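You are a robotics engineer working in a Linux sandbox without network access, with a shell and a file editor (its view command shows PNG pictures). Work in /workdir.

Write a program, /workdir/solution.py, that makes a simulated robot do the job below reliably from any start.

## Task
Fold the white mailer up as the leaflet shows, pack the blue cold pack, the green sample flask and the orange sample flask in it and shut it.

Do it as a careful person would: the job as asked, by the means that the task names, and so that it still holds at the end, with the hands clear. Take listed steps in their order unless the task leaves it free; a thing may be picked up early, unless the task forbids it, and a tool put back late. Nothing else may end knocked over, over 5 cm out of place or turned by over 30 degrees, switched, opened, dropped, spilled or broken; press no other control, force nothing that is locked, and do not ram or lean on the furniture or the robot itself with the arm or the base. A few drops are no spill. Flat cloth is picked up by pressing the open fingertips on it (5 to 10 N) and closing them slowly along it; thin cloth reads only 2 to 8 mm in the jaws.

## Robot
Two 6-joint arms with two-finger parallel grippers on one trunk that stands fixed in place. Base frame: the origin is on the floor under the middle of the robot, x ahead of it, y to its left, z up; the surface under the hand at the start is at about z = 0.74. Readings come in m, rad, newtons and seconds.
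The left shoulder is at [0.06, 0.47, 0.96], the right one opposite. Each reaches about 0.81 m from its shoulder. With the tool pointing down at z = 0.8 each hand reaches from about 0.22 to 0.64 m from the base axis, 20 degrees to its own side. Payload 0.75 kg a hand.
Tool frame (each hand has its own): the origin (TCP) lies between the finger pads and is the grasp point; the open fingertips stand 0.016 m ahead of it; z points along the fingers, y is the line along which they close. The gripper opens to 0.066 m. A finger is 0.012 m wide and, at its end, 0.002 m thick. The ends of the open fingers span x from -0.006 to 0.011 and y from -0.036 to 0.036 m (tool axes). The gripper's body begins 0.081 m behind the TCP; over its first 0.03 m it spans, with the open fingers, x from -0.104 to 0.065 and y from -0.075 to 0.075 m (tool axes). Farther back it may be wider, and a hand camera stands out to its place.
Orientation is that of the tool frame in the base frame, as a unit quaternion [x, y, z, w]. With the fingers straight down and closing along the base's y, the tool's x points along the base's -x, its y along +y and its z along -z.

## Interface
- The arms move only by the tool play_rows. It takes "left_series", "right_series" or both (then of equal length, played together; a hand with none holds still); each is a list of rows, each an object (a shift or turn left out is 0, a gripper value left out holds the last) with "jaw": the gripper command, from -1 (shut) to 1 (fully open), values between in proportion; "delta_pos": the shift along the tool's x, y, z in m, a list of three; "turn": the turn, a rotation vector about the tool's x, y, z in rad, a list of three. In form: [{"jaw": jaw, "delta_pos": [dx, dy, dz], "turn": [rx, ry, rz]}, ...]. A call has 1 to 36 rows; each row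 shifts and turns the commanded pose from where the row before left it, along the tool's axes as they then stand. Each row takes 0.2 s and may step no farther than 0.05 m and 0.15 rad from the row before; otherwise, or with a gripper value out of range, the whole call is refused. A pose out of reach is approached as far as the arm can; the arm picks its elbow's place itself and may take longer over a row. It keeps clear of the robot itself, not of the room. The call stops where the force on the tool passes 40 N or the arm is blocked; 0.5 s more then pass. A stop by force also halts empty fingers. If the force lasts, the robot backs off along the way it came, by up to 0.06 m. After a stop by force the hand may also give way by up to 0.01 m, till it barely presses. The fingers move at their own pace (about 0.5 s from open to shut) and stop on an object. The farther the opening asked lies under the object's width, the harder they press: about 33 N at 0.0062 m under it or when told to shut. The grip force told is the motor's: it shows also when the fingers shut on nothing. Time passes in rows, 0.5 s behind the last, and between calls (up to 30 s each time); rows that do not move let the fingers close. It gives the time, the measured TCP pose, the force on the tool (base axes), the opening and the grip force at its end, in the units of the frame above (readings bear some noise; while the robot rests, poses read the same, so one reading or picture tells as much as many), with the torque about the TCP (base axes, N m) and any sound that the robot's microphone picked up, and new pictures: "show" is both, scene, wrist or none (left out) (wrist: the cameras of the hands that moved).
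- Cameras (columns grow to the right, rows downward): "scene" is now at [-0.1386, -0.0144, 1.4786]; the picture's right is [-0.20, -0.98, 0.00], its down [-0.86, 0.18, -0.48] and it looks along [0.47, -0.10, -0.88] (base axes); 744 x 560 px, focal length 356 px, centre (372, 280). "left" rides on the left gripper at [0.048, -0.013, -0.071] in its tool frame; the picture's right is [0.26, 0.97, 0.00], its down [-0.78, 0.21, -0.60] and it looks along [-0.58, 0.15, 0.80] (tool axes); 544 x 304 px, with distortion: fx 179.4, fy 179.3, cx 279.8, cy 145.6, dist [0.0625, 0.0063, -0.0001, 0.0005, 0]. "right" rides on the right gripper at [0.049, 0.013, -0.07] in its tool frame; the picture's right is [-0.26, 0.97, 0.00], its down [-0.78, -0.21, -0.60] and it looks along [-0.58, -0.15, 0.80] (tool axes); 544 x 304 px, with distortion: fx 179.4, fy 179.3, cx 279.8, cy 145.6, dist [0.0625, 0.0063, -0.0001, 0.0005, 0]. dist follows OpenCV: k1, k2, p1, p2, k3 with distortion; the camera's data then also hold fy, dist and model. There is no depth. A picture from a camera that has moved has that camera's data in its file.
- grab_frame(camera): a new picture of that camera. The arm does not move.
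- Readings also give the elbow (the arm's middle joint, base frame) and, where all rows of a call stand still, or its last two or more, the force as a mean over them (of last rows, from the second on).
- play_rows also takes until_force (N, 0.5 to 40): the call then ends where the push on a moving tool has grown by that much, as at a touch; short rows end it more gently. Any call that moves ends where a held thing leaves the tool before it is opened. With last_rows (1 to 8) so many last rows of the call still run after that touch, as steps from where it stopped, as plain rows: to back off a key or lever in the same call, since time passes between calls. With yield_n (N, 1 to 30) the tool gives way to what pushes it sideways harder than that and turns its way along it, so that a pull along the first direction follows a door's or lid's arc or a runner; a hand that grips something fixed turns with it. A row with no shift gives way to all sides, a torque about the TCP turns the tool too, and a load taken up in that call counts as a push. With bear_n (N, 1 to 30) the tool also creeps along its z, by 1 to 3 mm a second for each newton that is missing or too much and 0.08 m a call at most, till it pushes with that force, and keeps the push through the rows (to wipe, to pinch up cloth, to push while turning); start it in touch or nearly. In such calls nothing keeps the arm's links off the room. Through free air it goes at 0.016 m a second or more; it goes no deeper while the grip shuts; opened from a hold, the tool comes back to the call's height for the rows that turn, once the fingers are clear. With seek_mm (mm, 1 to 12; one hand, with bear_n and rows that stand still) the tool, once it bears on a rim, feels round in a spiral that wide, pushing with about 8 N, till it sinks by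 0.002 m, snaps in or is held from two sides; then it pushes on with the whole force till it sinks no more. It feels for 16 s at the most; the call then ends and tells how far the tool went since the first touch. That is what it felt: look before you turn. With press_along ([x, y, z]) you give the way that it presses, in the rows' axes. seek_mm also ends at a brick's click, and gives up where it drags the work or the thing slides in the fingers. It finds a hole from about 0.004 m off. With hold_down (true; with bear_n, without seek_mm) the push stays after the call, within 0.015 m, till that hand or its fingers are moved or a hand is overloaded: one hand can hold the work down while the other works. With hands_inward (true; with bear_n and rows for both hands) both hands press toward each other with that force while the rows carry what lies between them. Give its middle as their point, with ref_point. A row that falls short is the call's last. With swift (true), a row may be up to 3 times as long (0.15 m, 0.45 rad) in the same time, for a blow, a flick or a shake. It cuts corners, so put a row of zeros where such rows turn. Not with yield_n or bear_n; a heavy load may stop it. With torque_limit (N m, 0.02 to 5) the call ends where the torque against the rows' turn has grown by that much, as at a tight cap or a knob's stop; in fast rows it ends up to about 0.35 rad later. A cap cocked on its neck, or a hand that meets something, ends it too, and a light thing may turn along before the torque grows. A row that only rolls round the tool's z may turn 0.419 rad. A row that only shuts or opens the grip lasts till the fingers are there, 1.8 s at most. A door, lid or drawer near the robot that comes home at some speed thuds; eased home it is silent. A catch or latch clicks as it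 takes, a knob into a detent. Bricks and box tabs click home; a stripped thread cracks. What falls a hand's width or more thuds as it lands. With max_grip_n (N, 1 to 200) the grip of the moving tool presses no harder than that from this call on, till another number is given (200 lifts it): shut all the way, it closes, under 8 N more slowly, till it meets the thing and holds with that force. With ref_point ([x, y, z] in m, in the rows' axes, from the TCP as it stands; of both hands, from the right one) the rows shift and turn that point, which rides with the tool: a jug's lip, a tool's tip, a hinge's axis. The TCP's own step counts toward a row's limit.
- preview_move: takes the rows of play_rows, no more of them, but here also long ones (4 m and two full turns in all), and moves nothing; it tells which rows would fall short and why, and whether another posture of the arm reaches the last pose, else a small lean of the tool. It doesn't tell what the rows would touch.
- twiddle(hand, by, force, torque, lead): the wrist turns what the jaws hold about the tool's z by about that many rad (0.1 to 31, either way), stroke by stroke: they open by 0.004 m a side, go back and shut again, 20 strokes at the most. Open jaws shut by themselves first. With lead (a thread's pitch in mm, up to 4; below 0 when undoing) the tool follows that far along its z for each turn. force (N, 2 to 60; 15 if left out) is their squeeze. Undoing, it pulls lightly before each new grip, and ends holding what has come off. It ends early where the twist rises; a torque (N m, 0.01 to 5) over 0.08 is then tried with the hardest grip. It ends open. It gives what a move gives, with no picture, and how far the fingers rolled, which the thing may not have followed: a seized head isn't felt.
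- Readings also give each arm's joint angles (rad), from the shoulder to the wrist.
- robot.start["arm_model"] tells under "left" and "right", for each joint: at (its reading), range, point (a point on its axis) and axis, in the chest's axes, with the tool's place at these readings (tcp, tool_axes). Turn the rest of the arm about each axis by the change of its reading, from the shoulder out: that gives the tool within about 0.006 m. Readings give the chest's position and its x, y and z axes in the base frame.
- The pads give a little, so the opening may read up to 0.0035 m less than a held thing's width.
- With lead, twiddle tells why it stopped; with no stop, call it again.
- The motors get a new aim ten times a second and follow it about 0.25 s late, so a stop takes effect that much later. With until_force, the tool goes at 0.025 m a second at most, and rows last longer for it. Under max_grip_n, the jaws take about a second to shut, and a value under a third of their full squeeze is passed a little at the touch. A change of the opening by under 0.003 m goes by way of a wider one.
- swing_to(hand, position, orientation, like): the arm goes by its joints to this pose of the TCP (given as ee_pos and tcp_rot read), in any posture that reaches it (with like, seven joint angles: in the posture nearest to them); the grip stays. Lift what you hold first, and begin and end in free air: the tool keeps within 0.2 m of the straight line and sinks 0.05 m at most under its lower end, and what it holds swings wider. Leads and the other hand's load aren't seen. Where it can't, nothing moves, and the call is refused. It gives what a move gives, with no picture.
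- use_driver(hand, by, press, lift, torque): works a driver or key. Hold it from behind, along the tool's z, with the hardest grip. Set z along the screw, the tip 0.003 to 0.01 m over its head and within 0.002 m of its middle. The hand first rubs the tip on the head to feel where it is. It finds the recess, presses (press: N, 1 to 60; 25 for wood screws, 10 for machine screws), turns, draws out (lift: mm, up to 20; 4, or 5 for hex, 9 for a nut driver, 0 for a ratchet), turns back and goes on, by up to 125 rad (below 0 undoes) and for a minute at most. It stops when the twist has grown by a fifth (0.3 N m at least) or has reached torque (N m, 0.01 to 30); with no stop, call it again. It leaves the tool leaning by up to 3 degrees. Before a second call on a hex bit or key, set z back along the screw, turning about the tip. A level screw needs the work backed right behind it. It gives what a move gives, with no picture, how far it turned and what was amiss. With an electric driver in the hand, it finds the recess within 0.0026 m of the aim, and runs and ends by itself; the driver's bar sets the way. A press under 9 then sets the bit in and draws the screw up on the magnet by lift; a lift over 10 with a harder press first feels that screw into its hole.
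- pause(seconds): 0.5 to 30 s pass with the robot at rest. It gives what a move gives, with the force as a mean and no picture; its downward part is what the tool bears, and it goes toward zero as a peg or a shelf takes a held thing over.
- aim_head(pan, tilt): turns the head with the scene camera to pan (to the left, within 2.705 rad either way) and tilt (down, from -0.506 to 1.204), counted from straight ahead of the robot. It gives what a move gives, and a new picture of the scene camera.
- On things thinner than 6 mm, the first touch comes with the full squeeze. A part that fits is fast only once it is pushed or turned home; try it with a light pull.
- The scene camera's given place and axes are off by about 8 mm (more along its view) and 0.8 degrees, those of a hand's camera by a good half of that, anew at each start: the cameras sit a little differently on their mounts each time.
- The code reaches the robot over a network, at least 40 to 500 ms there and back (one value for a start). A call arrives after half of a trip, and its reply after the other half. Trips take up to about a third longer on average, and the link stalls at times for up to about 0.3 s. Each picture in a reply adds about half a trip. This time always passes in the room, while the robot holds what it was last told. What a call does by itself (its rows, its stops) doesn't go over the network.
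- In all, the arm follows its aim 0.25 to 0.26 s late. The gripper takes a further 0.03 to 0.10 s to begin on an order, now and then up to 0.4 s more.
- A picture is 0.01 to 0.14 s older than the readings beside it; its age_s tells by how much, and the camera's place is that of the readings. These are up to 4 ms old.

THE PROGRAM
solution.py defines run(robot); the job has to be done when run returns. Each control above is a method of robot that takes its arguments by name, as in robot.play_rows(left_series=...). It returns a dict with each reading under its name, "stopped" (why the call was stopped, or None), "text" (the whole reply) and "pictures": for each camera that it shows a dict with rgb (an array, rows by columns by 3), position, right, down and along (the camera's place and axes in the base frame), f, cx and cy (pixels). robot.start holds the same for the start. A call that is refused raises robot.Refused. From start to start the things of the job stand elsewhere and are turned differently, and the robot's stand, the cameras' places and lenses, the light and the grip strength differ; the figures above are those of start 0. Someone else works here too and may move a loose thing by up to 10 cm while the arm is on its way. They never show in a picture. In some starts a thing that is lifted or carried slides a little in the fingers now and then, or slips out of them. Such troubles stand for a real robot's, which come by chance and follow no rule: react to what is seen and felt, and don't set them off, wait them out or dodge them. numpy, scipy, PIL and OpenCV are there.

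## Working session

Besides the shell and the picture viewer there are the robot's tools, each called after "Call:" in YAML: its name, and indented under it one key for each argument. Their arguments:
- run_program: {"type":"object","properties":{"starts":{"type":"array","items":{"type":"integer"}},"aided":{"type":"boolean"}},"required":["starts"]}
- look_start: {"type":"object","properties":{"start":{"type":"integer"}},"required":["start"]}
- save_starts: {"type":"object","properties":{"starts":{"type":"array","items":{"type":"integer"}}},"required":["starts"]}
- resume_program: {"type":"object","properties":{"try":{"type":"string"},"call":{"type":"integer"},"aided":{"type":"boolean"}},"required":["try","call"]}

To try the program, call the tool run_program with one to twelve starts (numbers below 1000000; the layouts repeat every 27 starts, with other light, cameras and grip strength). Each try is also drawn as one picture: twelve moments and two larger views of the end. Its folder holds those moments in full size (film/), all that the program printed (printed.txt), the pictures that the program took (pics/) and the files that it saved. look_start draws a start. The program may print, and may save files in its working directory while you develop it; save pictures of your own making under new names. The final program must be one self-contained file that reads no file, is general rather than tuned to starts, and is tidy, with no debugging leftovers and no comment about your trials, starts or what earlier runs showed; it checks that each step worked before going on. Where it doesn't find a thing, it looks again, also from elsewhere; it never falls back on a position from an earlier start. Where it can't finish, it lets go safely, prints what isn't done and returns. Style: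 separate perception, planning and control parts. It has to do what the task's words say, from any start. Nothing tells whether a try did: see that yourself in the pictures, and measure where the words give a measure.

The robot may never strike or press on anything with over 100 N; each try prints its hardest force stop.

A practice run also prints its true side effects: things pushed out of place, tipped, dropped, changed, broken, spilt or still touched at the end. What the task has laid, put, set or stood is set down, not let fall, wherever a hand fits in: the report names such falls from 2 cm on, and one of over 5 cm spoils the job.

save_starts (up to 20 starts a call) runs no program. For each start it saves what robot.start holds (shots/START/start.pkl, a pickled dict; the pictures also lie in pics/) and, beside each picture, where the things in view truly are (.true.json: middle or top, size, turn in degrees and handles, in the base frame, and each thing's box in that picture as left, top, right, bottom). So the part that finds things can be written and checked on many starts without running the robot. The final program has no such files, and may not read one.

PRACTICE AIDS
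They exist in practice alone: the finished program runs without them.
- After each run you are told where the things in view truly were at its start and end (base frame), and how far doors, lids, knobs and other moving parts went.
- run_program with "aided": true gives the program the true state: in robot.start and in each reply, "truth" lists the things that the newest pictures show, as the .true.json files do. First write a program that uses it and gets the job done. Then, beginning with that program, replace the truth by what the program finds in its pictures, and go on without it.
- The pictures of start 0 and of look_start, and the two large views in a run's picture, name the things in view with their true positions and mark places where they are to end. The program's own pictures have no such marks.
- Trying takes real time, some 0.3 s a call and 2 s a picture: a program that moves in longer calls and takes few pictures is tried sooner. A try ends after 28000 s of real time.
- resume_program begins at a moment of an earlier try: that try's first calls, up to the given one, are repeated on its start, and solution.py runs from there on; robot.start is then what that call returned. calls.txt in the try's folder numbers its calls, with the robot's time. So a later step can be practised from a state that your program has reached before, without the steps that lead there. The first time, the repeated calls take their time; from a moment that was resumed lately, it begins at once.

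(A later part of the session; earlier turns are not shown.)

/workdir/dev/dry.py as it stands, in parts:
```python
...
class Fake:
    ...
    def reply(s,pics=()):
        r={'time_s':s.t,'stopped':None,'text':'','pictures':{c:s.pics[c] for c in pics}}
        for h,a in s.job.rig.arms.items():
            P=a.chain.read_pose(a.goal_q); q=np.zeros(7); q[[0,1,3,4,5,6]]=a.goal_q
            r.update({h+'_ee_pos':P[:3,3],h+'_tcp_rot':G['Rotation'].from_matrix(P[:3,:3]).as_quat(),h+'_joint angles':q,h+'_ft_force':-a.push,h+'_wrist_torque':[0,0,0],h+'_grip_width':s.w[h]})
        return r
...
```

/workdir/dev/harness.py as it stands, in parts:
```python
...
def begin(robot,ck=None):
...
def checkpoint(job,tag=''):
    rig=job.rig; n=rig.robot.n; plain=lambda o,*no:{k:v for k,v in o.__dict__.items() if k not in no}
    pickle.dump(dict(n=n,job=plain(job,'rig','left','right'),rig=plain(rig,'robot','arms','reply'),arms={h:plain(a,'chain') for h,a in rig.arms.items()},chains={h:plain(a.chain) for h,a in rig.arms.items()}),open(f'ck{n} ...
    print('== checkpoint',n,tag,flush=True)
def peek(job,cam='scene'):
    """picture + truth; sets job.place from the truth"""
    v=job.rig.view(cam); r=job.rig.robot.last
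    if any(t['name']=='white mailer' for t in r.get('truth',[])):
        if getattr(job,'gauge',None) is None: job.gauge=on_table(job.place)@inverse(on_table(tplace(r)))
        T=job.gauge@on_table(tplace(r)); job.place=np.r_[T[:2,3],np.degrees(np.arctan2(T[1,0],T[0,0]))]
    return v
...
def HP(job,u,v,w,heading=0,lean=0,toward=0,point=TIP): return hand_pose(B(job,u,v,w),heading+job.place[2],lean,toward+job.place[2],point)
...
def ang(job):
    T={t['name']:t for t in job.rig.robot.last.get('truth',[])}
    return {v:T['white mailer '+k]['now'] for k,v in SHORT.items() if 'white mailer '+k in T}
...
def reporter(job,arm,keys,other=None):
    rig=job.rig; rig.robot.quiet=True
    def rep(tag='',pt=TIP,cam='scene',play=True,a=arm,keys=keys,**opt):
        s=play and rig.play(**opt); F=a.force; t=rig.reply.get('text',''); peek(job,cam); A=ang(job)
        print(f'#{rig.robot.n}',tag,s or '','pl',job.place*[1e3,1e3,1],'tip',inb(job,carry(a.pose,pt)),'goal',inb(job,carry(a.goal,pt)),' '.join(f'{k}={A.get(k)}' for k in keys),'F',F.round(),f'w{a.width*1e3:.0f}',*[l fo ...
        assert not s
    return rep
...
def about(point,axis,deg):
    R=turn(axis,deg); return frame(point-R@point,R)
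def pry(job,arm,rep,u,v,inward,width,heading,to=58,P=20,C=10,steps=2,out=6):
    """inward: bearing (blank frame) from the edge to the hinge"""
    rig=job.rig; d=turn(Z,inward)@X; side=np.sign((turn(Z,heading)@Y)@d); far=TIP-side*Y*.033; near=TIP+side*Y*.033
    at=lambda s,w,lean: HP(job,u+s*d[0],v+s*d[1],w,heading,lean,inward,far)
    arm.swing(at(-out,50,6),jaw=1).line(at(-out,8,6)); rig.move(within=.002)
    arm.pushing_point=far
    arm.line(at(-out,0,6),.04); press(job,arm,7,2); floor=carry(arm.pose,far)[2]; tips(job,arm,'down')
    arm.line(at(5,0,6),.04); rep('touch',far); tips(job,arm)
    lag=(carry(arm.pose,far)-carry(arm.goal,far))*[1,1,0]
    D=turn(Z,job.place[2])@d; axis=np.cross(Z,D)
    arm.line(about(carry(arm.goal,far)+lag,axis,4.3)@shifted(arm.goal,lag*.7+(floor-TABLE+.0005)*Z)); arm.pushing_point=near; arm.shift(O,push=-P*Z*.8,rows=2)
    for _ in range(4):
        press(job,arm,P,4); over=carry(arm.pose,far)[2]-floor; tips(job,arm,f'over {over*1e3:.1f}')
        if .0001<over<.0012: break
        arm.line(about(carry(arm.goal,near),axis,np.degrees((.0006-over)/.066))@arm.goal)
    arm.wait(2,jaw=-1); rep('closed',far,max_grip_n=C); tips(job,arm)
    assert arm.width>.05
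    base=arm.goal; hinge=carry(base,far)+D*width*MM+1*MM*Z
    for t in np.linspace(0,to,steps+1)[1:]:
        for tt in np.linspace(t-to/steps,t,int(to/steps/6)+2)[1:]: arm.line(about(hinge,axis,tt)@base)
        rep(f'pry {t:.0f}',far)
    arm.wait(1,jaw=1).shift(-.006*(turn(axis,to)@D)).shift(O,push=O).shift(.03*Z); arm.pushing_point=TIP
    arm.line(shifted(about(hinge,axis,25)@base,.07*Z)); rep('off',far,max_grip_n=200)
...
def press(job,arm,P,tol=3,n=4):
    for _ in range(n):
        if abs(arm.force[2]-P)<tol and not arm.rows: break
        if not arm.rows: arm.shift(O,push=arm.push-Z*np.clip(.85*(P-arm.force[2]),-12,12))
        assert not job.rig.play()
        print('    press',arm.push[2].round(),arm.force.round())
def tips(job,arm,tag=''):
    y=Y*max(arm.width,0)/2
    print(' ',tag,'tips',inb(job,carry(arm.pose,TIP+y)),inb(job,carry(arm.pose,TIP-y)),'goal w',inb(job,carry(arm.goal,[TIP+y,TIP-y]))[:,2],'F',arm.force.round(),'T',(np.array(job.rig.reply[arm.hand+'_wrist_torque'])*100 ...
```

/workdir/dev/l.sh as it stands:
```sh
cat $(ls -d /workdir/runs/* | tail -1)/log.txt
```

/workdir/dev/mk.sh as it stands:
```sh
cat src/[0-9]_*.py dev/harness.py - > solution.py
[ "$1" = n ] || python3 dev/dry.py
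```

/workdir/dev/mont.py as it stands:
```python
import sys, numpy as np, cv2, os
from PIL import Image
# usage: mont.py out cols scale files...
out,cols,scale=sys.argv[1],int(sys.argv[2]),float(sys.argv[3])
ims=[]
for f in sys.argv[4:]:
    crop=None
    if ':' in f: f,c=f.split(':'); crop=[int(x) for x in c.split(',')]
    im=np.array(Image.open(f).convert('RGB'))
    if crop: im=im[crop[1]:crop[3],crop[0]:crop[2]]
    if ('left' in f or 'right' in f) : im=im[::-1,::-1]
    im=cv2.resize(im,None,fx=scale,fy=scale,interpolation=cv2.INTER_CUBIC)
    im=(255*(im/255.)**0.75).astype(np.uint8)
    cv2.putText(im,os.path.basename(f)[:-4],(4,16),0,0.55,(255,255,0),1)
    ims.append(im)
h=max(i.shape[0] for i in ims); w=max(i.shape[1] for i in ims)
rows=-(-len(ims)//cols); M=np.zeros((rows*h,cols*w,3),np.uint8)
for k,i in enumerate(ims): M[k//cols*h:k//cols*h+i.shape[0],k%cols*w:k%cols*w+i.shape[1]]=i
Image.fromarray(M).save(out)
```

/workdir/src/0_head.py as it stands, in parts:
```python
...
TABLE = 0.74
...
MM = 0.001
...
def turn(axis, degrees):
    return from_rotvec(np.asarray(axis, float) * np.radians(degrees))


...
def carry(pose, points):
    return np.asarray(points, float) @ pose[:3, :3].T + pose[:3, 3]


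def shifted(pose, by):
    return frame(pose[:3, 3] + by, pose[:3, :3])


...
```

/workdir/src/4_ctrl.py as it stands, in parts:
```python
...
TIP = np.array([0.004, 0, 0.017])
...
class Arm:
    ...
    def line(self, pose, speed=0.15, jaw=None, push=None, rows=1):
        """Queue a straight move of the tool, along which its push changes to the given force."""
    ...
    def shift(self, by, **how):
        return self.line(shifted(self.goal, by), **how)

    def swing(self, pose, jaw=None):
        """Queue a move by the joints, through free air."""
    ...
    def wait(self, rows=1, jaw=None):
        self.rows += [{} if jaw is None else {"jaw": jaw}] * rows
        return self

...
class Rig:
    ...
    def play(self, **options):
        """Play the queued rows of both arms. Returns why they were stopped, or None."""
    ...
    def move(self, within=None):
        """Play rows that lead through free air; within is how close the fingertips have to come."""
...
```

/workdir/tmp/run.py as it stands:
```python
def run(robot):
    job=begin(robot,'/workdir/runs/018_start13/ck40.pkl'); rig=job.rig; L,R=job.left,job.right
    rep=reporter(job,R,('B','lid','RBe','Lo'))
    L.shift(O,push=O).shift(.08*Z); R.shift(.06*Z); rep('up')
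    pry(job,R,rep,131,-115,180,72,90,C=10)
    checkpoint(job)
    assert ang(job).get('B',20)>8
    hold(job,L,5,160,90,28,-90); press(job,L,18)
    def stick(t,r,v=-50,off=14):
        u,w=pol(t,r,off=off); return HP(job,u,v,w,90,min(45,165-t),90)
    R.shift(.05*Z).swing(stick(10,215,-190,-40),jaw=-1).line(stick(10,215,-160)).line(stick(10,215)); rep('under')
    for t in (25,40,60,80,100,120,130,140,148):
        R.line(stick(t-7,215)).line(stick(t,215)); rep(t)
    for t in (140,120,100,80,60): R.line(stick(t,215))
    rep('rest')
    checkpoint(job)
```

Call:
resume_program:
  try: "018_start13"
  call: 40
  aided: true

```text
start 13: the program crashed; ended at 100 s after 19 calls; force stops 1, the hardest at 49 N; side effects: sample box right back ear is still touched; picture: runs/037_start13/film.png
truly, at the start (base frame, m): white mailer middle [0.295, -0.243, 0.741], turned -92.0 degrees; blue cold pack middle [0.355, 0.093, 0.748], turned 11.0 degrees; white mailer inside top [0.299, -0.243, 0.743], turned -92.0 degrees; green sample flask middle [0.508, -0.024, 0.749], turned -65.0 degrees; orange sample flask middle [0.545, -0.453, 0.749], turned -124.0 degrees; white mailer right back ear middle [0.386, -0.362, 0.741], turned to 0.0 degrees (shut 90.0, open 0.0); white mailer right lid wing middle [0.482, -0.359, 0.741], turned to 0.0 degrees (shut 90.0, open 0.0); white mailer left inner wall middle [0.303, -0.031, 0.741], turned to 0.0 degrees (shut 90.0, open 0.0); white mailer left wall top middle [0.301, -0.071, 0.741], turned to 0.0 degrees (shut 90.0, open 0.0); white mailer left outer wall middle [0.3, -0.112, 0.741], turned to -0.0 degrees (shut 90.0, open 0.0); white mailer right wall top middle [0.289, -0.414, 0.741], turned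 to 0.0 degrees (shut 90.0, open 0.0); white mailer right outer wall middle [0.291, -0.374, 0.741], turned to -0.0 degrees (shut 90.0, open 0.0); white mailer right inner wall middle [0.288, -0.455, 0.741], turned to 0.0 degrees (shut 90.0, open 0.0); white mailer back wall middle [0.392, -0.246, 0.741], turned to -0.0 degrees (shut 90.0, open 0.0); white mailer lid middle [0.487, -0.249, 0.741], turned to -0.0 degrees (shut 90.0, open 0.0); white mailer left front ear middle [0.204, -0.123, 0.741], turned to -0.0 degrees (shut 90.0, open 0.0)
truly, at the end (base frame, m): white mailer middle [0.251, -0.236, 0.742], turned -98.0 degrees; blue cold pack middle [0.355, 0.093, 0.748], turned 11.0 degrees; white mailer inside top [0.255, -0.237, 0.743], turned -98.0 degrees; green sample flask middle [0.508, -0.024, 0.749], turned -65.0 degrees; orange sample flask middle [0.545, -0.453, 0.749], turned -124.0 degrees; white mailer right back ear middle [0.328, -0.365, 0.742], turned to -0.0 degrees (shut 90.0, open 0.0); white mailer right outer wall middle [0.232, -0.366, 0.742], turned to 0.0 degrees (shut 90.0, open 0.0); white mailer right wall top middle [0.226, -0.406, 0.742], turned to 0.0 degrees (shut 90.0, open 0.0); white mailer left wall top middle [0.276, -0.066, 0.742], turned to 0.5 degrees (shut 90.0, open 0.0); white mailer left outer wall middle [0.27, -0.107, 0.742], turned to 0.0 degrees (shut 90.0, open 0.0); white mailer left inner wall middle [0.282, -0.026, 0.742], turned to 0.0 degrees (shut 90.0, open 0.0); white mailer back wall middle [0.346, -0.25, 0.742], turned to 0.0 degrees (shut 90.0, open 0.0); white mailer right lid wing middle [0.424, -0.373, 0.742], turned to 0.8 degrees (shut 90.0, open 0.0); white mailer right inner wall middle [0.22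, -0.446, 0.742], turned to 0.0 degrees (shut 90.0, open 0.0); white mailer left front ear middle [0.174, -0.107, 0.742], turned to 0.0 degrees (shut 90.0, open 0.0); white mailer left back ear middle [0.362, -0.135, 0.742], turned to 0.0 degrees (shut 90.0, open 0.0)
truly, parts that move: white mailer right back ear turns from 90 (shut) to 0 (open) degrees: 0 at the start, -0.1 to 0 on the way, -0 at the end; white mailer right lid wing turns from 90 (shut) to 0 (open) degrees: 0 at the start, 0 to 0.8 on the way, 0.8 at the end; white mailer left inner wall turns from 90 (shut) to 0 (open) degrees: 0 at the start, 0 to 0 on the way, 0 at the end; white mailer left wall top turns from 90 (shut) to 0 (open) degrees: 0 at the start, 0 to 0.5 on the way, 0.5 at the end; white mailer left outer wall turns from 90 (shut) to 0 (open) degrees: -0 at the start, -0.1 to -0 on the way, 0 at the end; white mailer right wall top turns from 90 (shut) to 0 (open) degrees: 0 at the start, 0 to 0 on the way, 0 at the end; white mailer right outer wall turns from 90 (shut) to 0 (open) degrees: -0 at the start, -0 to -0 on the way, 0 at the end; white mailer right inner wall turns from 90 (shut) to 0 (open) degrees: 0 at the start, 0 to 0 on the way, 0 at the end
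Traceback (most recent call last):
  File "solution.py", line 769, in run
    pry(job,R,rep,131,-115,180,72,90,C=10)
    ~~~^^^^^^^^^^^^^^^^^^^^^^^^^^^^^^^^^^^
  File "solution.py", line 752, in pry
    arm.line(shifted(about(hinge,axis,25)@base,.07*Z)); rep('off',far,max_grip_n=200)
                                                        ~~~^^^^^^^^^^^^^^^^^^^^^^^^^^
  File "solution.py", line 721, in rep
    assert not s
           ^^^^^
AssertionError
```

```bash
cd /workdir; sh dev/l.sh
```

```text
#42 up  pl [ 260.3 -237.2   -5.7] tip [326.1  30.5  58.7] goal [328.   30.6  66. ] B=-0.0 lid=0.0 RBe=None Lo=-0.0 F [ 6.  1. -6.] w0
    press 0.0 [-2. -1.  5.]
    press -2.0 [ 0. -2.  9.]
    press 0.0 [-4. -2.  8.]
  down tips [  71.  -116.7    6.5] [ 135.7 -116.6   -0.5] goal w [6.9 0. ] F [-4. -2.  8.] T [ -5. -34.  -2.] push [0. 0. 0.] w65.1
#49 touch  pl [ 257.7 -235.8   -6.1] tip [ 130.9 -115.9   -0.3] goal [ 129.5 -115.3    0. ] B=-0.0 lid=None RBe=-0.0 Lo=-0.0 F [ 6.  1. -6.] w66
   tips [  65.4 -116.5    6.2] [ 130.7 -115.9   -0.2] goal w [6.9 0. ] F [ 6.  1. -6.] T [-1.  4. 16.] push [0. 0. 0.] w65.6
    press -16.0 [ 2.  2. 10.]
    press -24.0 [ 2.  1. 20.]
  over 1.1 tips [  65.3 -116.5    1.5] [ 131.4 -115.6    0.5] goal w [ 1.8 -0.1] F [ 2.  1. 20.] T [ -5.  93. -10.] push [  0.   0. -24.] w66.2
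#53 closed  pl [ 257.7 -235.8   -6.1] tip [ 131.  -115.3    0.7] goal [ 130.5 -115.7   -0.1] B=0.1 lid=None RBe=-0.1 Lo=-0.0 F [-0.  0. 21.] w65
   tips [  65.4 -116.4    1.5] [ 130.5 -115.3    0.7] goal w [ 1.8 -0.1] F [-0.  0. 21.] T [  0.  95. -11.] push [  0.   0. -24.] w65.1
#55 pry 29  pl [ 257.  -234.5   -8.1] tip [ 114.5 -116.8   25.5] goal [ 126.7 -112.6   34.9] B=0.0 lid=None RBe=0.0 Lo=0.0 F [ 1. -1.  1.] w38
#57 pry 58  pl [ 256.3 -234.5   -8.3] tip [  99.1 -116.4   35.5] goal [ 103.5 -113.    61.4] B=-0.0 lid=None RBe=0.0 Lo=0.0 F [8. 2. 6.] w0 right hand out of reach, approached as far as the arm can: row 5 (row 5: the arm would meet the robot's body; short by 0.005 m and 0.07 rad)
#59 off stopped in row 1 (right hand): the force on the tool passed its limit at 49 N (the readings are from after the stop); the commanded pose is now the measured one pl [ 256.3 -234.5   -8.3] tip [ 106.3 -114.3   50.6] goal [ 106.3 -114.3   50.6] B=0.0 lid=None RBe=-0.0 Lo=0.0 F [-0.  1. -0.] w55
```

```bash
cd /workdir; python3 - <<'E'
s=open('dev/harness.py').read()
s=s.replace("if .0001<over<.0012: break","if -.0001<over<.0007: break").replace("(.0006-over)","(.0003-over)").replace("axis,4.3)@shifted","axis,4.0)@shifted")
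s=s.replace("""    for t in np.linspace(0,to,steps+1)[1:]:
        for tt in np.linspace(t-to/steps,t,int(to/steps/6)+2)[1:]: arm.line(about(hinge,axis,tt)@base)
        rep(f'pry {t:.0f}',far)
""","""    t0=0
    for t in (steps if hasattr(steps,'__len__') else np.linspace(0,to,steps+1)[1:]):
        for tt in np.linspace(t0,t,int((t-t0)/6)+2)[1:]: arm.line(about(hinge,axis,tt)@base)
        rep(f'pry {t:.0f}',far,cam=arm.hand if hasattr(steps,'__len__') else 'scene'); t0=t; tips(job,arm)
        assert arm.width>.045
""")
s=s.replace("        print('    press',arm.push[2].round(),arm.force.round())\n","")
open('dev/harness.py','w').write(s)
E
sh dev/mk.sh <<'E'
def run(robot):
    job=begin(robot,'/workdir/runs/018_start13/ck40.pkl'); rig=job.rig; L,R=job.left,job.right
    rep=reporter(job,R,('B','lid','RBe','Lo'))
    L.shift(O,push=O).shift(.08*Z); R.shift(.06*Z); rep('up')
    pry(job,R,rep,131,-115,180,72,90,C=16,P=24,to=45,steps=(2,5,9,14,20,30,45))
    checkpoint(job)
E
```

```text
dry ok, sim s 20
```

Call:
resume_program:
  try: "018_start13"
  call: 40
  aided: true

```text
start 13: the program crashed; ended at 99 s after 19 calls; force stops 0; side effects: none; picture: runs/038_start13/film.png
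truly, at the start (base frame, m): white mailer middle [0.295, -0.243, 0.741], turned -92.0 degrees; blue cold pack middle [0.355, 0.093, 0.748], turned 11.0 degrees; white mailer inside top [0.299, -0.243, 0.743], turned -92.0 degrees; green sample flask middle [0.508, -0.024, 0.749], turned -65.0 degrees; orange sample flask middle [0.545, -0.453, 0.749], turned -124.0 degrees; white mailer right back ear middle [0.386, -0.362, 0.741], turned to 0.0 degrees (shut 90.0, open 0.0); white mailer right lid wing middle [0.482, -0.359, 0.741], turned to 0.0 degrees (shut 90.0, open 0.0); white mailer left inner wall middle [0.303, -0.031, 0.741], turned to 0.0 degrees (shut 90.0, open 0.0); white mailer left wall top middle [0.301, -0.071, 0.741], turned to 0.0 degrees (shut 90.0, open 0.0); white mailer left outer wall middle [0.3, -0.112, 0.741], turned to -0.0 degrees (shut 90.0, open 0.0); white mailer right wall top middle [0.289, -0.414, 0.741], turned to 0.0 degrees (shut 90.0, open 0.0); white mailer right outer wall middle [0.291, -0.374, 0.741], turned to -0.0 degrees (shut 90.0, open 0.0); white mailer right inner wall middle [0.288, -0.455, 0.741], turned to 0.0 degrees (shut 90.0, open 0.0); white mailer back wall middle [0.392, -0.246, 0.741], turned to -0.0 degrees (shut 90.0, open 0.0); white mailer lid middle [0.487, -0.249, 0.741], turned to -0.0 degrees (shut 90.0, open 0.0); white mailer left front ear middle [0.204, -0.123, 0.741], turned to -0.0 degrees (shut 90.0, open 0.0)
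truly, at the end (base frame, m): white mailer middle [0.259, -0.241, 0.742], turned -95.0 degrees; blue cold pack middle [0.355, 0.093, 0.748], turned 11.0 degrees; white mailer inside top [0.263, -0.241, 0.743], turned -95.0 degrees; green sample flask middle [0.508, -0.024, 0.749], turned -65.0 degrees; orange sample flask middle [0.545, -0.453, 0.749], turned -124.0 degrees; white mailer right back ear middle [0.344, -0.365, 0.742], turned to 0.0 degrees (shut 90.0, open 0.0); white mailer right outer wall middle [0.248, -0.371, 0.742], turned to 0.0 degrees (shut 90.0, open 0.0); white mailer left wall top middle [0.274, -0.069, 0.742], turned to 0.5 degrees (shut 90.0, open 0.0); white mailer right wall top middle [0.244, -0.412, 0.742], turned to 0.0 degrees (shut 90.0, open 0.0); white mailer left outer wall middle [0.271, -0.11, 0.741], turned to -0.0 degrees (shut 90.0, open 0.0); white mailer right lid wing middle [0.44, -0.367, 0.742], turned to 0.0 degrees (shut 90.0, open 0.0); white mailer left inner wall middle [0.278, -0.029, 0.742], turned to 0.0 degrees (shut 90.0, open 0.0); white mailer back wall middle [0.356, -0.249, 0.742], turned to 0.0 degrees (shut 90.0, open 0.0); white mailer right inner wall middle [0.241, -0.452, 0.742], turned to 0.0 degrees (shut 90.0, open 0.0); white mailer left front ear middle [0.175, -0.116, 0.742], turned to 0.0 degrees (shut 90.0, open 0.0); white mailer left back ear middle [0.364, -0.133, 0.742], turned to 0.0 degrees (shut 90.0, open 0.0)
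truly, parts that move: white mailer right back ear turns from 90 (shut) to 0 (open) degrees: 0 at the start, -0.5 to 0 on the way, 0 at the end; white mailer right lid wing turns from 90 (shut) to 0 (open) degrees: 0 at the start, 0 to 0 on the way, 0 at the end; white mailer left inner wall turns from 90 (shut) to 0 (open) degrees: 0 at the start, 0 to 0 on the way, 0 at the end; white mailer left wall top turns from 90 (shut) to 0 (open) degrees: 0 at the start, 0 to 0.5 on the way, 0.5 at the end; white mailer left outer wall turns from 90 (shut) to 0 (open) degrees: -0 at the start, -0.1 to -0 on the way, -0 at the end; white mailer right wall top turns from 90 (shut) to 0 (open) degrees: 0 at the start, 0 to 0 on the way, 0 at the end; white mailer right outer wall turns from 90 (shut) to 0 (open) degrees: -0 at the start, -0 to 0.1 on the way, 0 at the end; white mailer right inner wall turns from 90 (shut) to 0 (open) degrees: 0 at the start, 0 to 0 on the way, 0 at the end
Traceback (most recent call last):
  File "solution.py", line 770, in run
    pry(job,R,rep,131,-115,180,72,90,C=16,P=24,to=45,steps=(2,5,9,14,20,30,45))
    ~~~^^^^^^^^^^^^^^^^^^^^^^^^^^^^^^^^^^^^^^^^^^^^^^^^^^^^^^^^^^^^^^^^^^^^^^^^
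  File "solution.py", line 752, in pry
    assert arm.width>.045
           ^^^^^^^^^^^^^^
AssertionError
```

```bash
cd /workdir; sh dev/l.sh
```

```text
#42 up  pl [ 260.3 -237.2   -5.7] tip [326.1  30.8  58.6] goal [328.   30.6  66. ] B=-0.0 lid=0.0 RBe=None Lo=-0.0 F [ 8.  2. -6.] w0
  down tips [  71.2 -116.3    6.5] [ 135.8 -116.1   -0.5] goal w [6.8 0.1] F [-2. -2.  7.] T [-7. -8.  6.] push [0. 0. 0.] w65.0
#47 touch  pl [ 258.7 -236.3   -6. ] tip [ 130.7 -116.2   -0.4] goal [ 128.3 -115.2    0. ] B=-0.0 lid=None RBe=0.0 Lo=-0.0 F [ 6.  1. -5.] w66
   tips [  65.1 -116.2    6.4] [ 130.6 -116.2   -0.4] goal w [6.9 0. ] F [ 6.  1. -5.] T [-5.  7. 20.] push [0. 0. 0.] w65.9
  over 0.9 tips [  65.8 -116.8    1.6] [ 131.6 -116.2    0.3] goal w [ 2.2 -0.1] F [ 0. -1. 24.] T [ -1. 105.  -8.] push [  0.   0. -27.] w65.9
  over 0.3 tips [  65.8 -116.5    1.7] [ 131.6 -115.7   -0.2] goal w [ 2.2 -0.7] F [-9. -2. 25.] T [ 2. 63. -8.] push [  0.   0. -21.] w65.9
#53 closed  pl [ 258.7 -236.3   -6. ] tip [ 131.5 -115.7   -0.8] goal [ 129.9 -115.9   -0.7] B=0.1 lid=None RBe=-0.1 Lo=-0.0 F [-7. -2. 25.] w64
   tips [  66.4 -116.5    1.6] [ 130.6 -115.7   -0.8] goal w [ 2.1 -0.7] F [-7. -2. 25.] T [10. 51. -5.] push [  0.   0. -21.] w64.2
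#55 pry 2  pl [ 258.9 -236.2   -6.3] tip [ 131.7 -115.3    1.7] goal [ 130.2 -115.4    1.8] B=2.2 lid=None RBe=-0.3 Lo=-0.0 F [ 3.  1. 15.] w64
   tips [  66.6 -116.4    1.8] [ 130.8 -115.3    1.7] goal w [2.4 1.8] F [ 3.  1. 15.] T [-1. 90.  9.] push [  0.   0. -21.] w64.2
#57 pry 5  pl [ 259.2 -236.2   -6.3] tip [ 131.3 -115.2    5.2] goal [ 129.8 -115.4    5.6] B=4.8 lid=None RBe=-0.5 Lo=-0.0 F [ 4.  2. 11.] w64
   tips [  66.4 -116.3    2.1] [ 130.3 -115.2    5.2] goal w [2.8 5.5] F [ 4.  2. 11.] T [ 3. 78.  6.] push [  0.   0. -21.] w63.9
#59 pry 9  pl [ 264.7 -239.1   -4.9] tip [ 116.1 -117.3    6.5] goal [ 120.7 -116.1   10.6] B=0.0 lid=None RBe=0.0 Lo=-0.0 F [0. 0. 1.] w0
   tips [  83.2 -116.8    2.9] [  83.4 -116.8    2.9] goal w [6.8 6.9] F [0. 0. 1.] T [ 6. -6.  1.] push [  0.   0. -21.] w0.2
```

```bash
cd /workdir; ls runs/038_start13/pics; python3 dev/mont.py tmp/a.png 1 2.2 $(ls runs/038_start13/pics/*right.png | tail -3 | sed 's/$/:0,60,544,220/')
```

```text
054_right.json
054_right.png
056_scene.json
056_scene.png
062_scene.json
062_scene.png
069_scene.json
069_scene.png
071_right.json
071_right.png
073_right.json
073_right.png
076_right.json
076_right.png
```

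View /workdir/tmp/a.png

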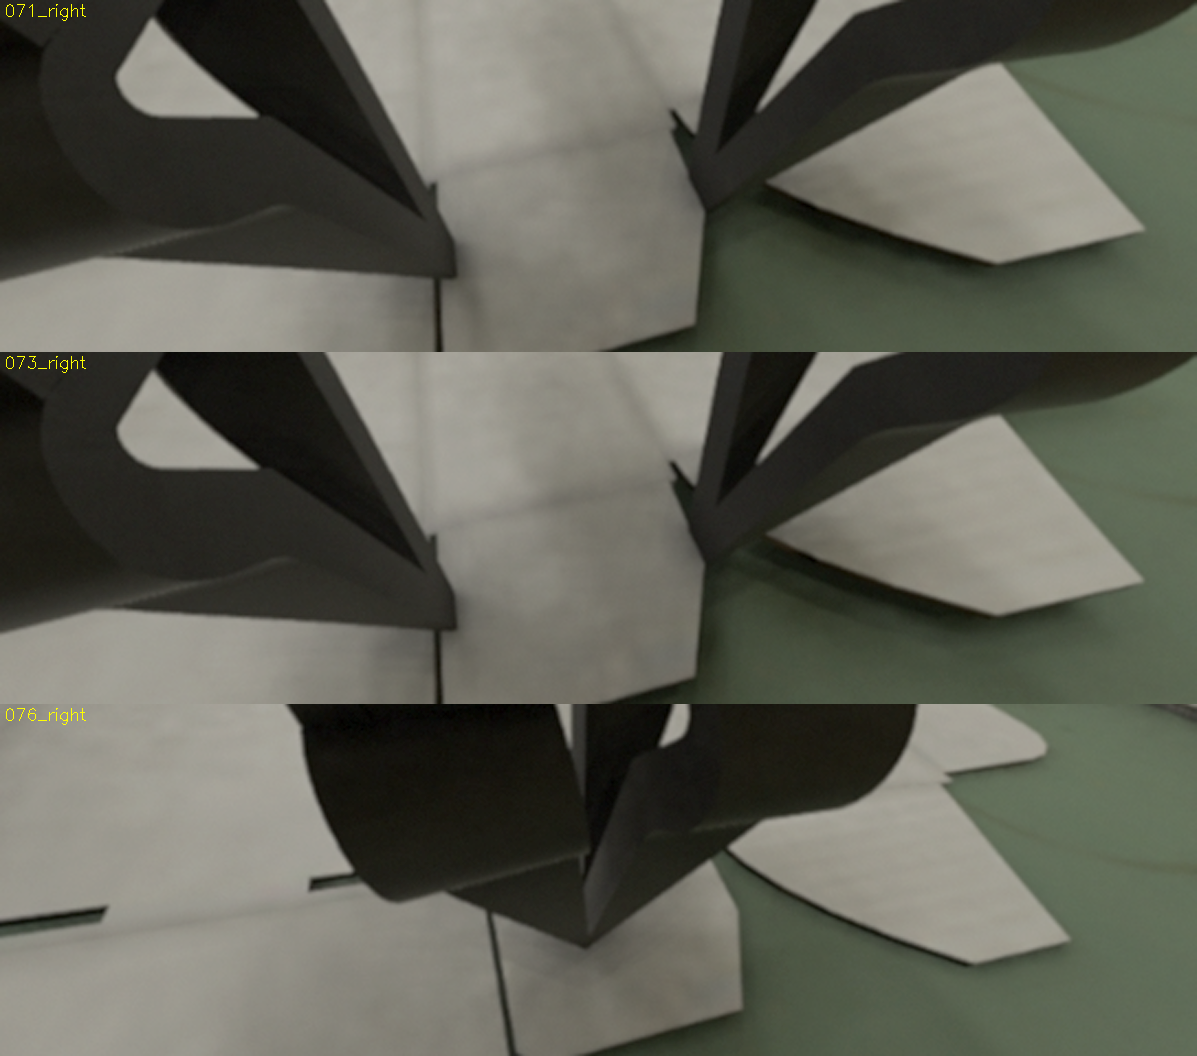

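View /workdir/tmp/blank.png

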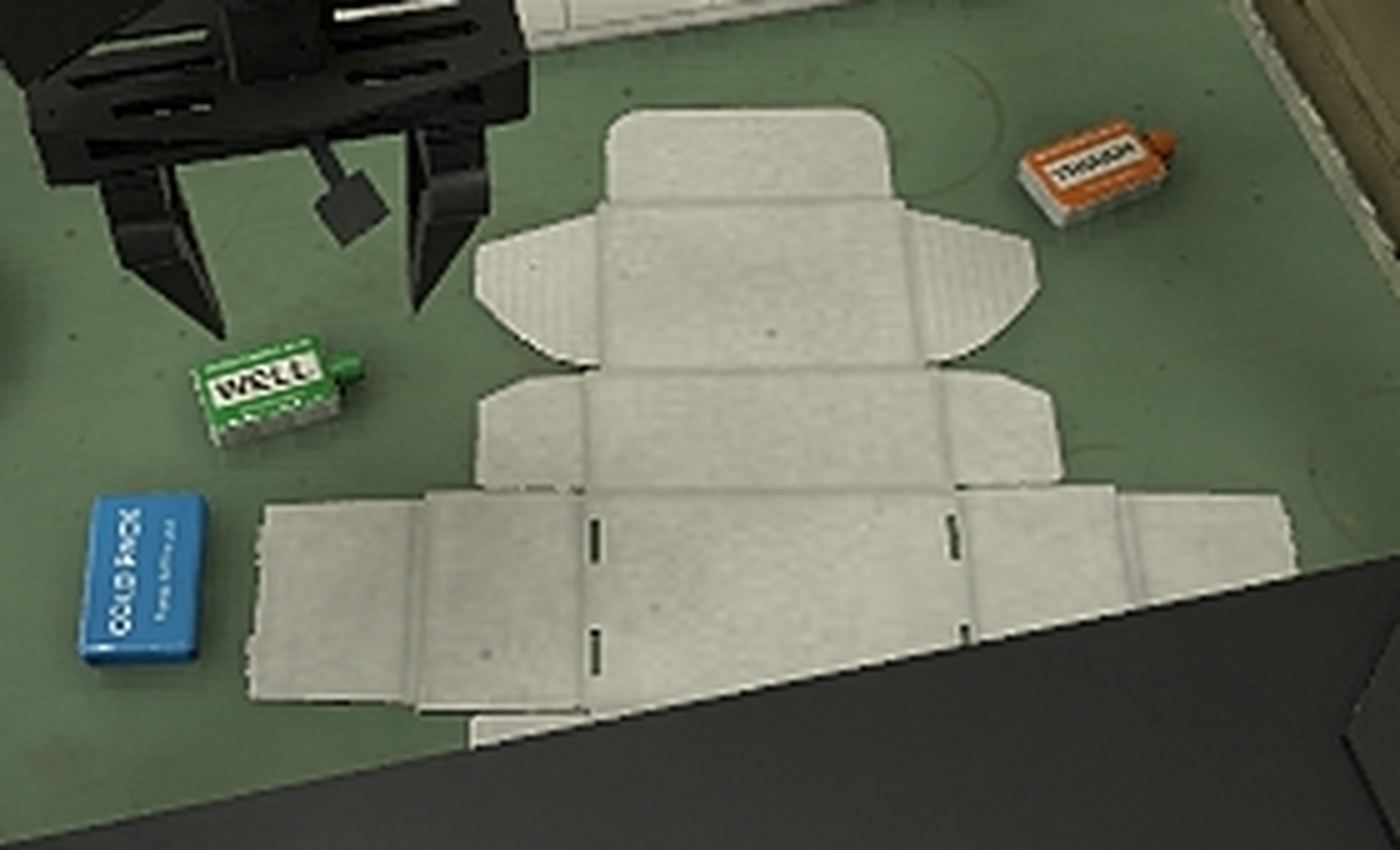

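```bash
cd /workdir; python3 - <<'E'
s=open('dev/harness.py').read()
s=s.replace("""        rep(f'pry {t:.0f}',far,cam=arm.hand if hasattr(steps,'__len__') else 'scene'); t0=t; tips(job,arm)
        assert arm.width>.045
""","""        rep(f'pry {t:.0f}',far,a=arm); t0=t
        if arm.width<.045: break
""").replace("rep('touch',far); tips(job,arm)","rig.play()").replace("; tips(job,arm,'down')","").replace("rep('closed',far,max_grip_n=C); tips(job,arm)\n    assert arm.width>.05","rig.play(max_grip_n=C); tips(job,arm,f\"closed {rig.reply.get(arm.hand+'_gripper_force')}\")")
s=s.replace("arm.wait(1,jaw=1).shift(-.006*(turn(axis,to)@D))","arm.wait(1,jaw=1).shift(-.006*(turn(axis,t)@D))").replace("rep('off',far,max_grip_n=200)","rep('off',far,a=arm,max_grip_n=200)").replace("about(hinge,axis,25)@base","about(hinge,axis,min(t,25))@base")
open('dev/harness.py','w').write(s)
E
sh dev/mk.sh <<'E'
def run(robot):
    job=begin(robot,'/workdir/runs/018_start13/ck40.pkl'); rig=job.rig; L,R=job.left,job.right
    rep=reporter(job,R,('B','lid','flap','Li','Lt'))
    L.shift(O,push=O).shift(.08*Z); R.shift(.06*Z); rep('up')
    pry(job,L,rep,5,248.5,-90,73.5,0,C=16,P=24,to=50,steps=(4,8,12,18,30,50))
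    pry(job,R,rep,316.5,0,180,67.5,90,C=16,P=24,to=58,steps=(4,8,12,18,30,58))
    checkpoint(job)
E
```

```text
    ~~~^^^^^^^^^^^^^^^^^^^^^^^^^^^^^^^^^^^^^^^^^^^^^^^^^^^^^^^^^^^^^^^^^^^^^^
  File "solution.py", line 749, in pry
    for tt in np.linspace(t0,t,int((t-t0)/6)+2)[1:]: arm.line(about(hinge,axis,tt)@base)
                                                     ~~~~~~~~^^^^^^^^^^^^^^^^^^^^^^^^^^^
  File "solution.py", line 488, in line
    raise Trouble(f"the {self.hand} hand cannot reach {pose[:3, 3].round(3)}")
sol.Trouble: the left hand cannot reach [ 0.3 -0.   0.8]
```

Call:
resume_program:
  try: "018_start13"
  call: 40
  aided: true

```text
start 13: the program ran to its end; ended at 120 s after 31 calls; force stops 0; side effects: none; picture: runs/039_start13/film.png
truly, at the start (base frame, m): white mailer middle [0.295, -0.243, 0.741], turned -92.0 degrees; blue cold pack middle [0.355, 0.093, 0.748], turned 11.0 degrees; white mailer inside top [0.299, -0.243, 0.743], turned -92.0 degrees; green sample flask middle [0.508, -0.024, 0.749], turned -65.0 degrees; orange sample flask middle [0.545, -0.453, 0.749], turned -124.0 degrees; white mailer right back ear middle [0.386, -0.362, 0.741], turned to 0.0 degrees (shut 90.0, open 0.0); white mailer right lid wing middle [0.482, -0.359, 0.741], turned to 0.0 degrees (shut 90.0, open 0.0); white mailer left inner wall middle [0.303, -0.031, 0.741], turned to 0.0 degrees (shut 90.0, open 0.0); white mailer left wall top middle [0.301, -0.071, 0.741], turned to 0.0 degrees (shut 90.0, open 0.0); white mailer left outer wall middle [0.3, -0.112, 0.741], turned to -0.0 degrees (shut 90.0, open 0.0); white mailer right wall top middle [0.289, -0.414, 0.741], turned to 0.0 degrees (shut 90.0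, open 0.0); white mailer right outer wall middle [0.291, -0.374, 0.741], turned to -0.0 degrees (shut 90.0, open 0.0); white mailer right inner wall middle [0.288, -0.455, 0.741], turned to 0.0 degrees (shut 90.0, open 0.0); white mailer back wall middle [0.392, -0.246, 0.741], turned to -0.0 degrees (shut 90.0, open 0.0); white mailer lid middle [0.487, -0.249, 0.741], turned to -0.0 degrees (shut 90.0, open 0.0); white mailer left front ear middle [0.204, -0.123, 0.741], turned to -0.0 degrees (shut 90.0, open 0.0)
truly, at the end (base frame, m): white mailer middle [0.255, -0.23, 0.742], turned -96.0 degrees; blue cold pack middle [0.355, 0.093, 0.748], turned 11.0 degrees; white mailer inside top [0.259, -0.231, 0.743], turned -96.0 degrees; green sample flask middle [0.508, -0.024, 0.749], turned -65.0 degrees; orange sample flask middle [0.545, -0.453, 0.749], turned -124.0 degrees; white mailer tuck flap middle [0.536, -0.259, 0.742], turned to 0.1 degrees (shut 90.0, open 0.0); white mailer left inner wall middle [0.277, -0.019, 0.742], turned to 0.5 degrees (shut 90.0, open 0.0); white mailer left wall top middle [0.273, -0.059, 0.742], turned to -0.6 degrees (shut 90.0, open 0.0); white mailer left outer wall middle [0.269, -0.1, 0.742], turned to 0.1 degrees (shut 90.0, open 0.0); white mailer lid middle [0.446, -0.25, 0.742], turned to -0.0 degrees (shut 90.0, open 0.0); white mailer left back ear middle [0.362, -0.124, 0.742], turned to 0.0 degrees (shut 90.0, open 0.0); white mailer left front ear middle [0.173, -0.105, 0.742], turned to 0.0 degrees (shut 90.0, open 0.0); white mailer right lid wing middle [0.434, -0.359, 0.742], turned to 0.1 degrees (shut 90.0, open 0.0); white mailer left lid wing middle [0.457, -0.141, 0.742], turned to 0.1 degrees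 (shut 90.0, open 0.0); white mailer back wall middle [0.351, -0.24, 0.742], turned to -0.0 degrees (shut 90.0, open 0.0); mailer leaflet middle [0.754, -0.24, 0.873], turned -90.0 degrees
truly, parts that move: white mailer right back ear turns from 90 (shut) to 0 (open) degrees: 0 at the start, 0 to 0 on the way, 0 at the end; white mailer right lid wing turns from 90 (shut) to 0 (open) degrees: 0 at the start, 0 to 0.1 on the way, 0.1 at the end; white mailer left inner wall turns from 90 (shut) to 0 (open) degrees: 0 at the start, 0 to 0.8 on the way, 0.5 at the end; white mailer left wall top turns from 90 (shut) to 0 (open) degrees: 0 at the start, -0.9 to 0.5 on the way, -0.6 at the end; white mailer left outer wall turns from 90 (shut) to 0 (open) degrees: -0 at the start, -0.1 to 0.1 on the way, 0.1 at the end; white mailer right wall top turns from 90 (shut) to 0 (open) degrees: 0 at the start, 0 to 0 on the way, 0 at the end; white mailer right outer wall turns from 90 (shut) to 0 (open) degrees: -0 at the start, -0 to -0 on the way, -0 at the end; white mailer right inner wall turns from 90 (shut) to 0 (open) degrees: 0 at the start, 0 to 0 on the way, 0 at the end
```

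```bash
cd /workdir; sh dev/l.sh
```

```text
#42 up  pl [ 260.3 -237.2   -5.7] tip [326.1  30.5  58.7] goal [328.   30.6  66. ] B=-0.0 lid=0.0 flap=0.0 Li=0.0 Lt=0.5 F [ 6.  1. -6.] w0
  over 1.6 tips [  9.3 250.9   0.4] [  8.3 184.9   1.5] goal w [-0.9  1.4] F [ 0. -4. 22.] T [-84.  30.   1.] push [  0.   0. -19.] w66.0
  over 0.6 tips [ 10.2 251.2  -0.6] [  8.3 185.1   1.5] goal w [-2.1  1.4] F [  5. -17.  21.] T [-83.  40.  31.] push [  0.   0. -29.] w66.1
  closed 15.4 tips [ 10.1 248.9  -0. ] [  8.1 187.8   1.8] goal w [-2.   1.3] F [  2. -10.  21.] T [-109.   31.   17.] push [  0.   0. -29.] w61.2
#52 pry 4  pl [ 259.8 -228.1   -6. ] tip [  9.3 238.7   3.6] goal [  6.6 240.    3. ] B=-0.0 lid=0.0 flap=0.0 Li=0.7 Lt=-0.6 F [  3. -10.  25.] w40
#54 off  pl [ 262.2 -231.2   -5.8] tip [  4.5 245.4  68. ] goal [  4.8 242.8  73. ] B=0.0 lid=-0.0 flap=0.0 Li=0.8 Lt=-0.9 F [ 1.  0. -6.] w66
  over 1.4 tips [249.5  -1.2   2.1] [315.5  -0.5   1. ] goal w [2.4 0.1] F [-3. -1. 23.] T [12. 87. -9.] push [  0.   0. -25.] w66.0
  over -0.1 tips [249.7  -1.2   2. ] [315.6  -0.2  -0.5] goal w [ 2.4 -1. ] F [-10.  -4.  25.] T [  5.   9. -20.] push [  0.   0. -20.] w66.0
  over 0.3 tips [249.6  -1.2   2. ] [315.6  -0.3  -0.1] goal w [ 2.4 -0.5] F [ 3.  2. 20.] T [-2. 93. 12.] push [  0.   0. -20.] w66.0
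  closed 15.6 tips [250.2  -1.1   2. ] [314.7  -0.2   0.4] goal w [ 2.3 -0.5] F [-7. -3. 19.] T [21. 63. 16.] push [  0.   0. -20.] w64.5
#65 pry 4  pl [ 259.8 -231.1   -5.3] tip [317.7  -3.1   4.5] goal [316.3  -3.4   4.2] B=-0.0 lid=-0.0 flap=3.8 Li=0.8 Lt=-0.9 F [ 5.  2. 16.] w64
#67 pry 8  pl [ 264.8 -230.1   -6. ] tip [307.4  -0.9   7.5] goal [311.   -0.9   8.9] B=0.0 lid=-0.0 flap=0.1 Li=0.8 Lt=-0.8 F [ 0. -1. 18.] w46
#69 pry 12  pl [ 275.2 -229.5   -5.7] tip [292.1  -2.4   7.8] goal [299.9  -4.2  13.5] B=-0.0 lid=-0.0 flap=0.1 Li=0.8 Lt=-0.8 F [ 2.  1. 14.] w14
#71 off  pl [ 260.8 -228.1   -6. ] tip [313.4  -3.5  79.6] goal [314.4  -2.5  83.5] B=-0.0 lid=-0.0 flap=0.1 Li=0.5 Lt=-0.6 F [10.  5. -3.] w66
== checkpoint 71 
```

```bash
cd /workdir; cat >> dev/harness.py <<'E'
def prytest(job,arm,key,u,v,inward,width,heading,P,C,angles,over0=0.):
    rig=job.rig; d=turn(Z,inward)@X; side=np.sign((turn(Z,heading)@Y)@d); far=TIP-side*Y*.033; near=TIP+side*Y*.033
    at=lambda s,w,lean: HP(job,u+s*d[0],v+s*d[1],w,heading,lean,inward,far)
    arm.swing(at(-5,30,5),jaw=1).line(at(-5,6,5)); rig.move(within=.002)
    arm.pushing_point=far
    arm.line(at(-5,0,5),.04); press(job,arm,8,3); floor=carry(arm.pose,far)[2]
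    arm.line(at(4,0,5),.04); rig.play()
    lag=(carry(arm.pose,far)-carry(arm.goal,far))*[1,1,0]
    D=turn(Z,job.place[2])@d; axis=np.cross(Z,D)
    arm.line(about(carry(arm.goal,far)+lag,axis,2.4)@shifted(arm.goal,lag*.7+(floor-TABLE+.0005)*Z)); arm.pushing_point=near*.8+far*.2; arm.shift(O,push=-P*Z,rows=2)
    for _ in range(4):
        press(job,arm,P,4); hf=carry(arm.pose,far)[2]-floor; hn=carry(arm.pose,near)[2]-floor
        if hf<.0002 and hn<.0028: break
        arm.line(about(carry(arm.goal,TIP),axis,np.degrees((max(hn-.0024,0)-max(hf,0))/.066))@arm.goal)
    tips(job,arm,f'C {C} P {P} floor {(floor-TABLE)*1e3:.1f}')
    arm.wait(2,jaw=-1); rig.play(max_grip_n=C); tips(job,arm,'closed'); arm.pushing_point=near
    base=arm.goal; hinge=carry(base,far)+D*width*MM+1*MM*Z; t0=0; t=0
    for t in angles if arm.width>.05 else ():
        for tt in np.linspace(t0,t,int(abs(t-t0)/6)+2)[1:]: arm.line(about(hinge,axis,tt)@base)
        rig.play(); t0=t; peek(job); a=ang(job).get(key,np.nan); r=np.radians(a)
        h=(carry(arm.pose,TIP-side*Y*arm.width/2)[2]-floor)*1e3
        print(f'    t={t} {key}={a} slip {(h-(width*np.sin(r)+1.5-1.5*np.cos(r)))/np.cos(r):.2f} w {arm.width*1e3:.1f} Fz {arm.force[2]:.0f}',flush=True)
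        if arm.width<.05: break
    arm.wait(1,jaw=1).shift(-.006*(turn(axis,t)@D)).shift(O,push=O).shift(.03*Z); arm.pushing_point=TIP; rig.play(max_grip_n=200); peek(job)
E
sh dev/mk.sh <<'E'
def run(robot):
    job=begin(robot,'/workdir/runs/018_start13/ck40.pkl'); rig=job.rig; L,R=job.left,job.right
    rep=reporter(job,R,('B','lid','flap','Li','Lt'))
    L.shift(O,push=O).shift(.08*Z); R.shift(.06*Z); rep('up')
    for C,P in ((4,14),(6,16),(8,18),(11,20)):
        prytest(job,R,'flap',316.5,0,180,67.5,90,P,C,(4,8,8,13,17))
E
```

```text
dry ok, sim s 65
```

Call:
resume_program:
  try: "018_start13"
  call: 40
  aided: true

```text
start 13: the program ran to its end; ended at 168 s after 79 calls; force stops 0; side effects: none; picture: runs/040_start13/film.png
truly, at the start (base frame, m): white mailer middle [0.295, -0.243, 0.741], turned -92.0 degrees; blue cold pack middle [0.355, 0.093, 0.748], turned 11.0 degrees; white mailer inside top [0.299, -0.243, 0.743], turned -92.0 degrees; green sample flask middle [0.508, -0.024, 0.749], turned -65.0 degrees; orange sample flask middle [0.545, -0.453, 0.749], turned -124.0 degrees; white mailer right back ear middle [0.386, -0.362, 0.741], turned to 0.0 degrees (shut 90.0, open 0.0); white mailer right lid wing middle [0.482, -0.359, 0.741], turned to 0.0 degrees (shut 90.0, open 0.0); white mailer left inner wall middle [0.303, -0.031, 0.741], turned to 0.0 degrees (shut 90.0, open 0.0); white mailer left wall top middle [0.301, -0.071, 0.741], turned to 0.0 degrees (shut 90.0, open 0.0); white mailer left outer wall middle [0.3, -0.112, 0.741], turned to -0.0 degrees (shut 90.0, open 0.0); white mailer right wall top middle [0.289, -0.414, 0.741], turned to 0.0 degrees (shut 90.0, open 0.0); white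 mailer right outer wall middle [0.291, -0.374, 0.741], turned to -0.0 degrees (shut 90.0, open 0.0); white mailer right inner wall middle [0.288, -0.455, 0.741], turned to 0.0 degrees (shut 90.0, open 0.0); white mailer back wall middle [0.392, -0.246, 0.741], turned to -0.0 degrees (shut 90.0, open 0.0); white mailer lid middle [0.487, -0.249, 0.741], turned to -0.0 degrees (shut 90.0, open 0.0); white mailer left front ear middle [0.204, -0.123, 0.741], turned to -0.0 degrees (shut 90.0, open 0.0)
truly, at the end (base frame, m): white mailer middle [0.243, -0.224, 0.742], turned -99.0 degrees; blue cold pack middle [0.355, 0.093, 0.748], turned 11.0 degrees; white mailer inside top [0.247, -0.225, 0.743], turned -99.0 degrees; green sample flask middle [0.508, -0.024, 0.749], turned -65.0 degrees; orange sample flask middle [0.545, -0.453, 0.749], turned -124.0 degrees; white mailer tuck flap middle [0.522, -0.266, 0.742], turned to 1.5 degrees (shut 90.0, open 0.0); white mailer left outer wall middle [0.262, -0.095, 0.742], turned to -0.0 degrees (shut 90.0, open 0.0); white mailer lid middle [0.432, -0.253, 0.742], turned to 0.0 degrees (shut 90.0, open 0.0); white mailer left wall top middle [0.269, -0.054, 0.742], turned to 0.2 degrees (shut 90.0, open 0.0); white mailer left inner wall middle [0.275, -0.014, 0.742], turned to -0.1 degrees (shut 90.0, open 0.0); white mailer left back ear middle [0.354, -0.123, 0.742], turned to 0.0 degrees (shut 90.0, open 0.0); white mailer left front ear middle [0.166, -0.095, 0.742], turned to 0.1 degrees (shut 90.0, open 0.0); white mailer left lid wing middle [0.448, -0.144, 0.742], turned to 0.1 degrees (shut 90.0, open 0.0); white mailer right lid wing middle [0.415, -0.361, 0.742], turned to 0.2 degrees (shut 90.0, open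 0.0); white mailer back wall middle [0.339, -0.239, 0.742], turned to -0.0 degrees (shut 90.0, open 0.0); white mailer front wall middle [0.148, -0.21, 0.742], turned to 0.0 degrees (shut 90.0, open 0.0)
truly, parts that move: white mailer right back ear turns from 90 (shut) to 0 (open) degrees: 0 at the start, 0 to 0 on the way, 0 at the end; white mailer right lid wing turns from 90 (shut) to 0 (open) degrees: 0 at the start, 0 to 0.2 on the way, 0.2 at the end; white mailer left inner wall turns from 90 (shut) to 0 (open) degrees: 0 at the start, -0.1 to 0 on the way, -0.1 at the end; white mailer left wall top turns from 90 (shut) to 0 (open) degrees: 0 at the start, 0 to 0.5 on the way, 0.2 at the end; white mailer left outer wall turns from 90 (shut) to 0 (open) degrees: -0 at the start, -0.1 to -0 on the way, -0 at the end; white mailer right wall top turns from 90 (shut) to 0 (open) degrees: 0 at the start, 0 to 0 on the way, 0 at the end; white mailer right outer wall turns from 90 (shut) to 0 (open) degrees: -0 at the start, -0 to -0 on the way, -0 at the end; white mailer right inner wall turns from 90 (shut) to 0 (open) degrees: 0 at the start, 0 to 0 on the way, 0 at the end
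```

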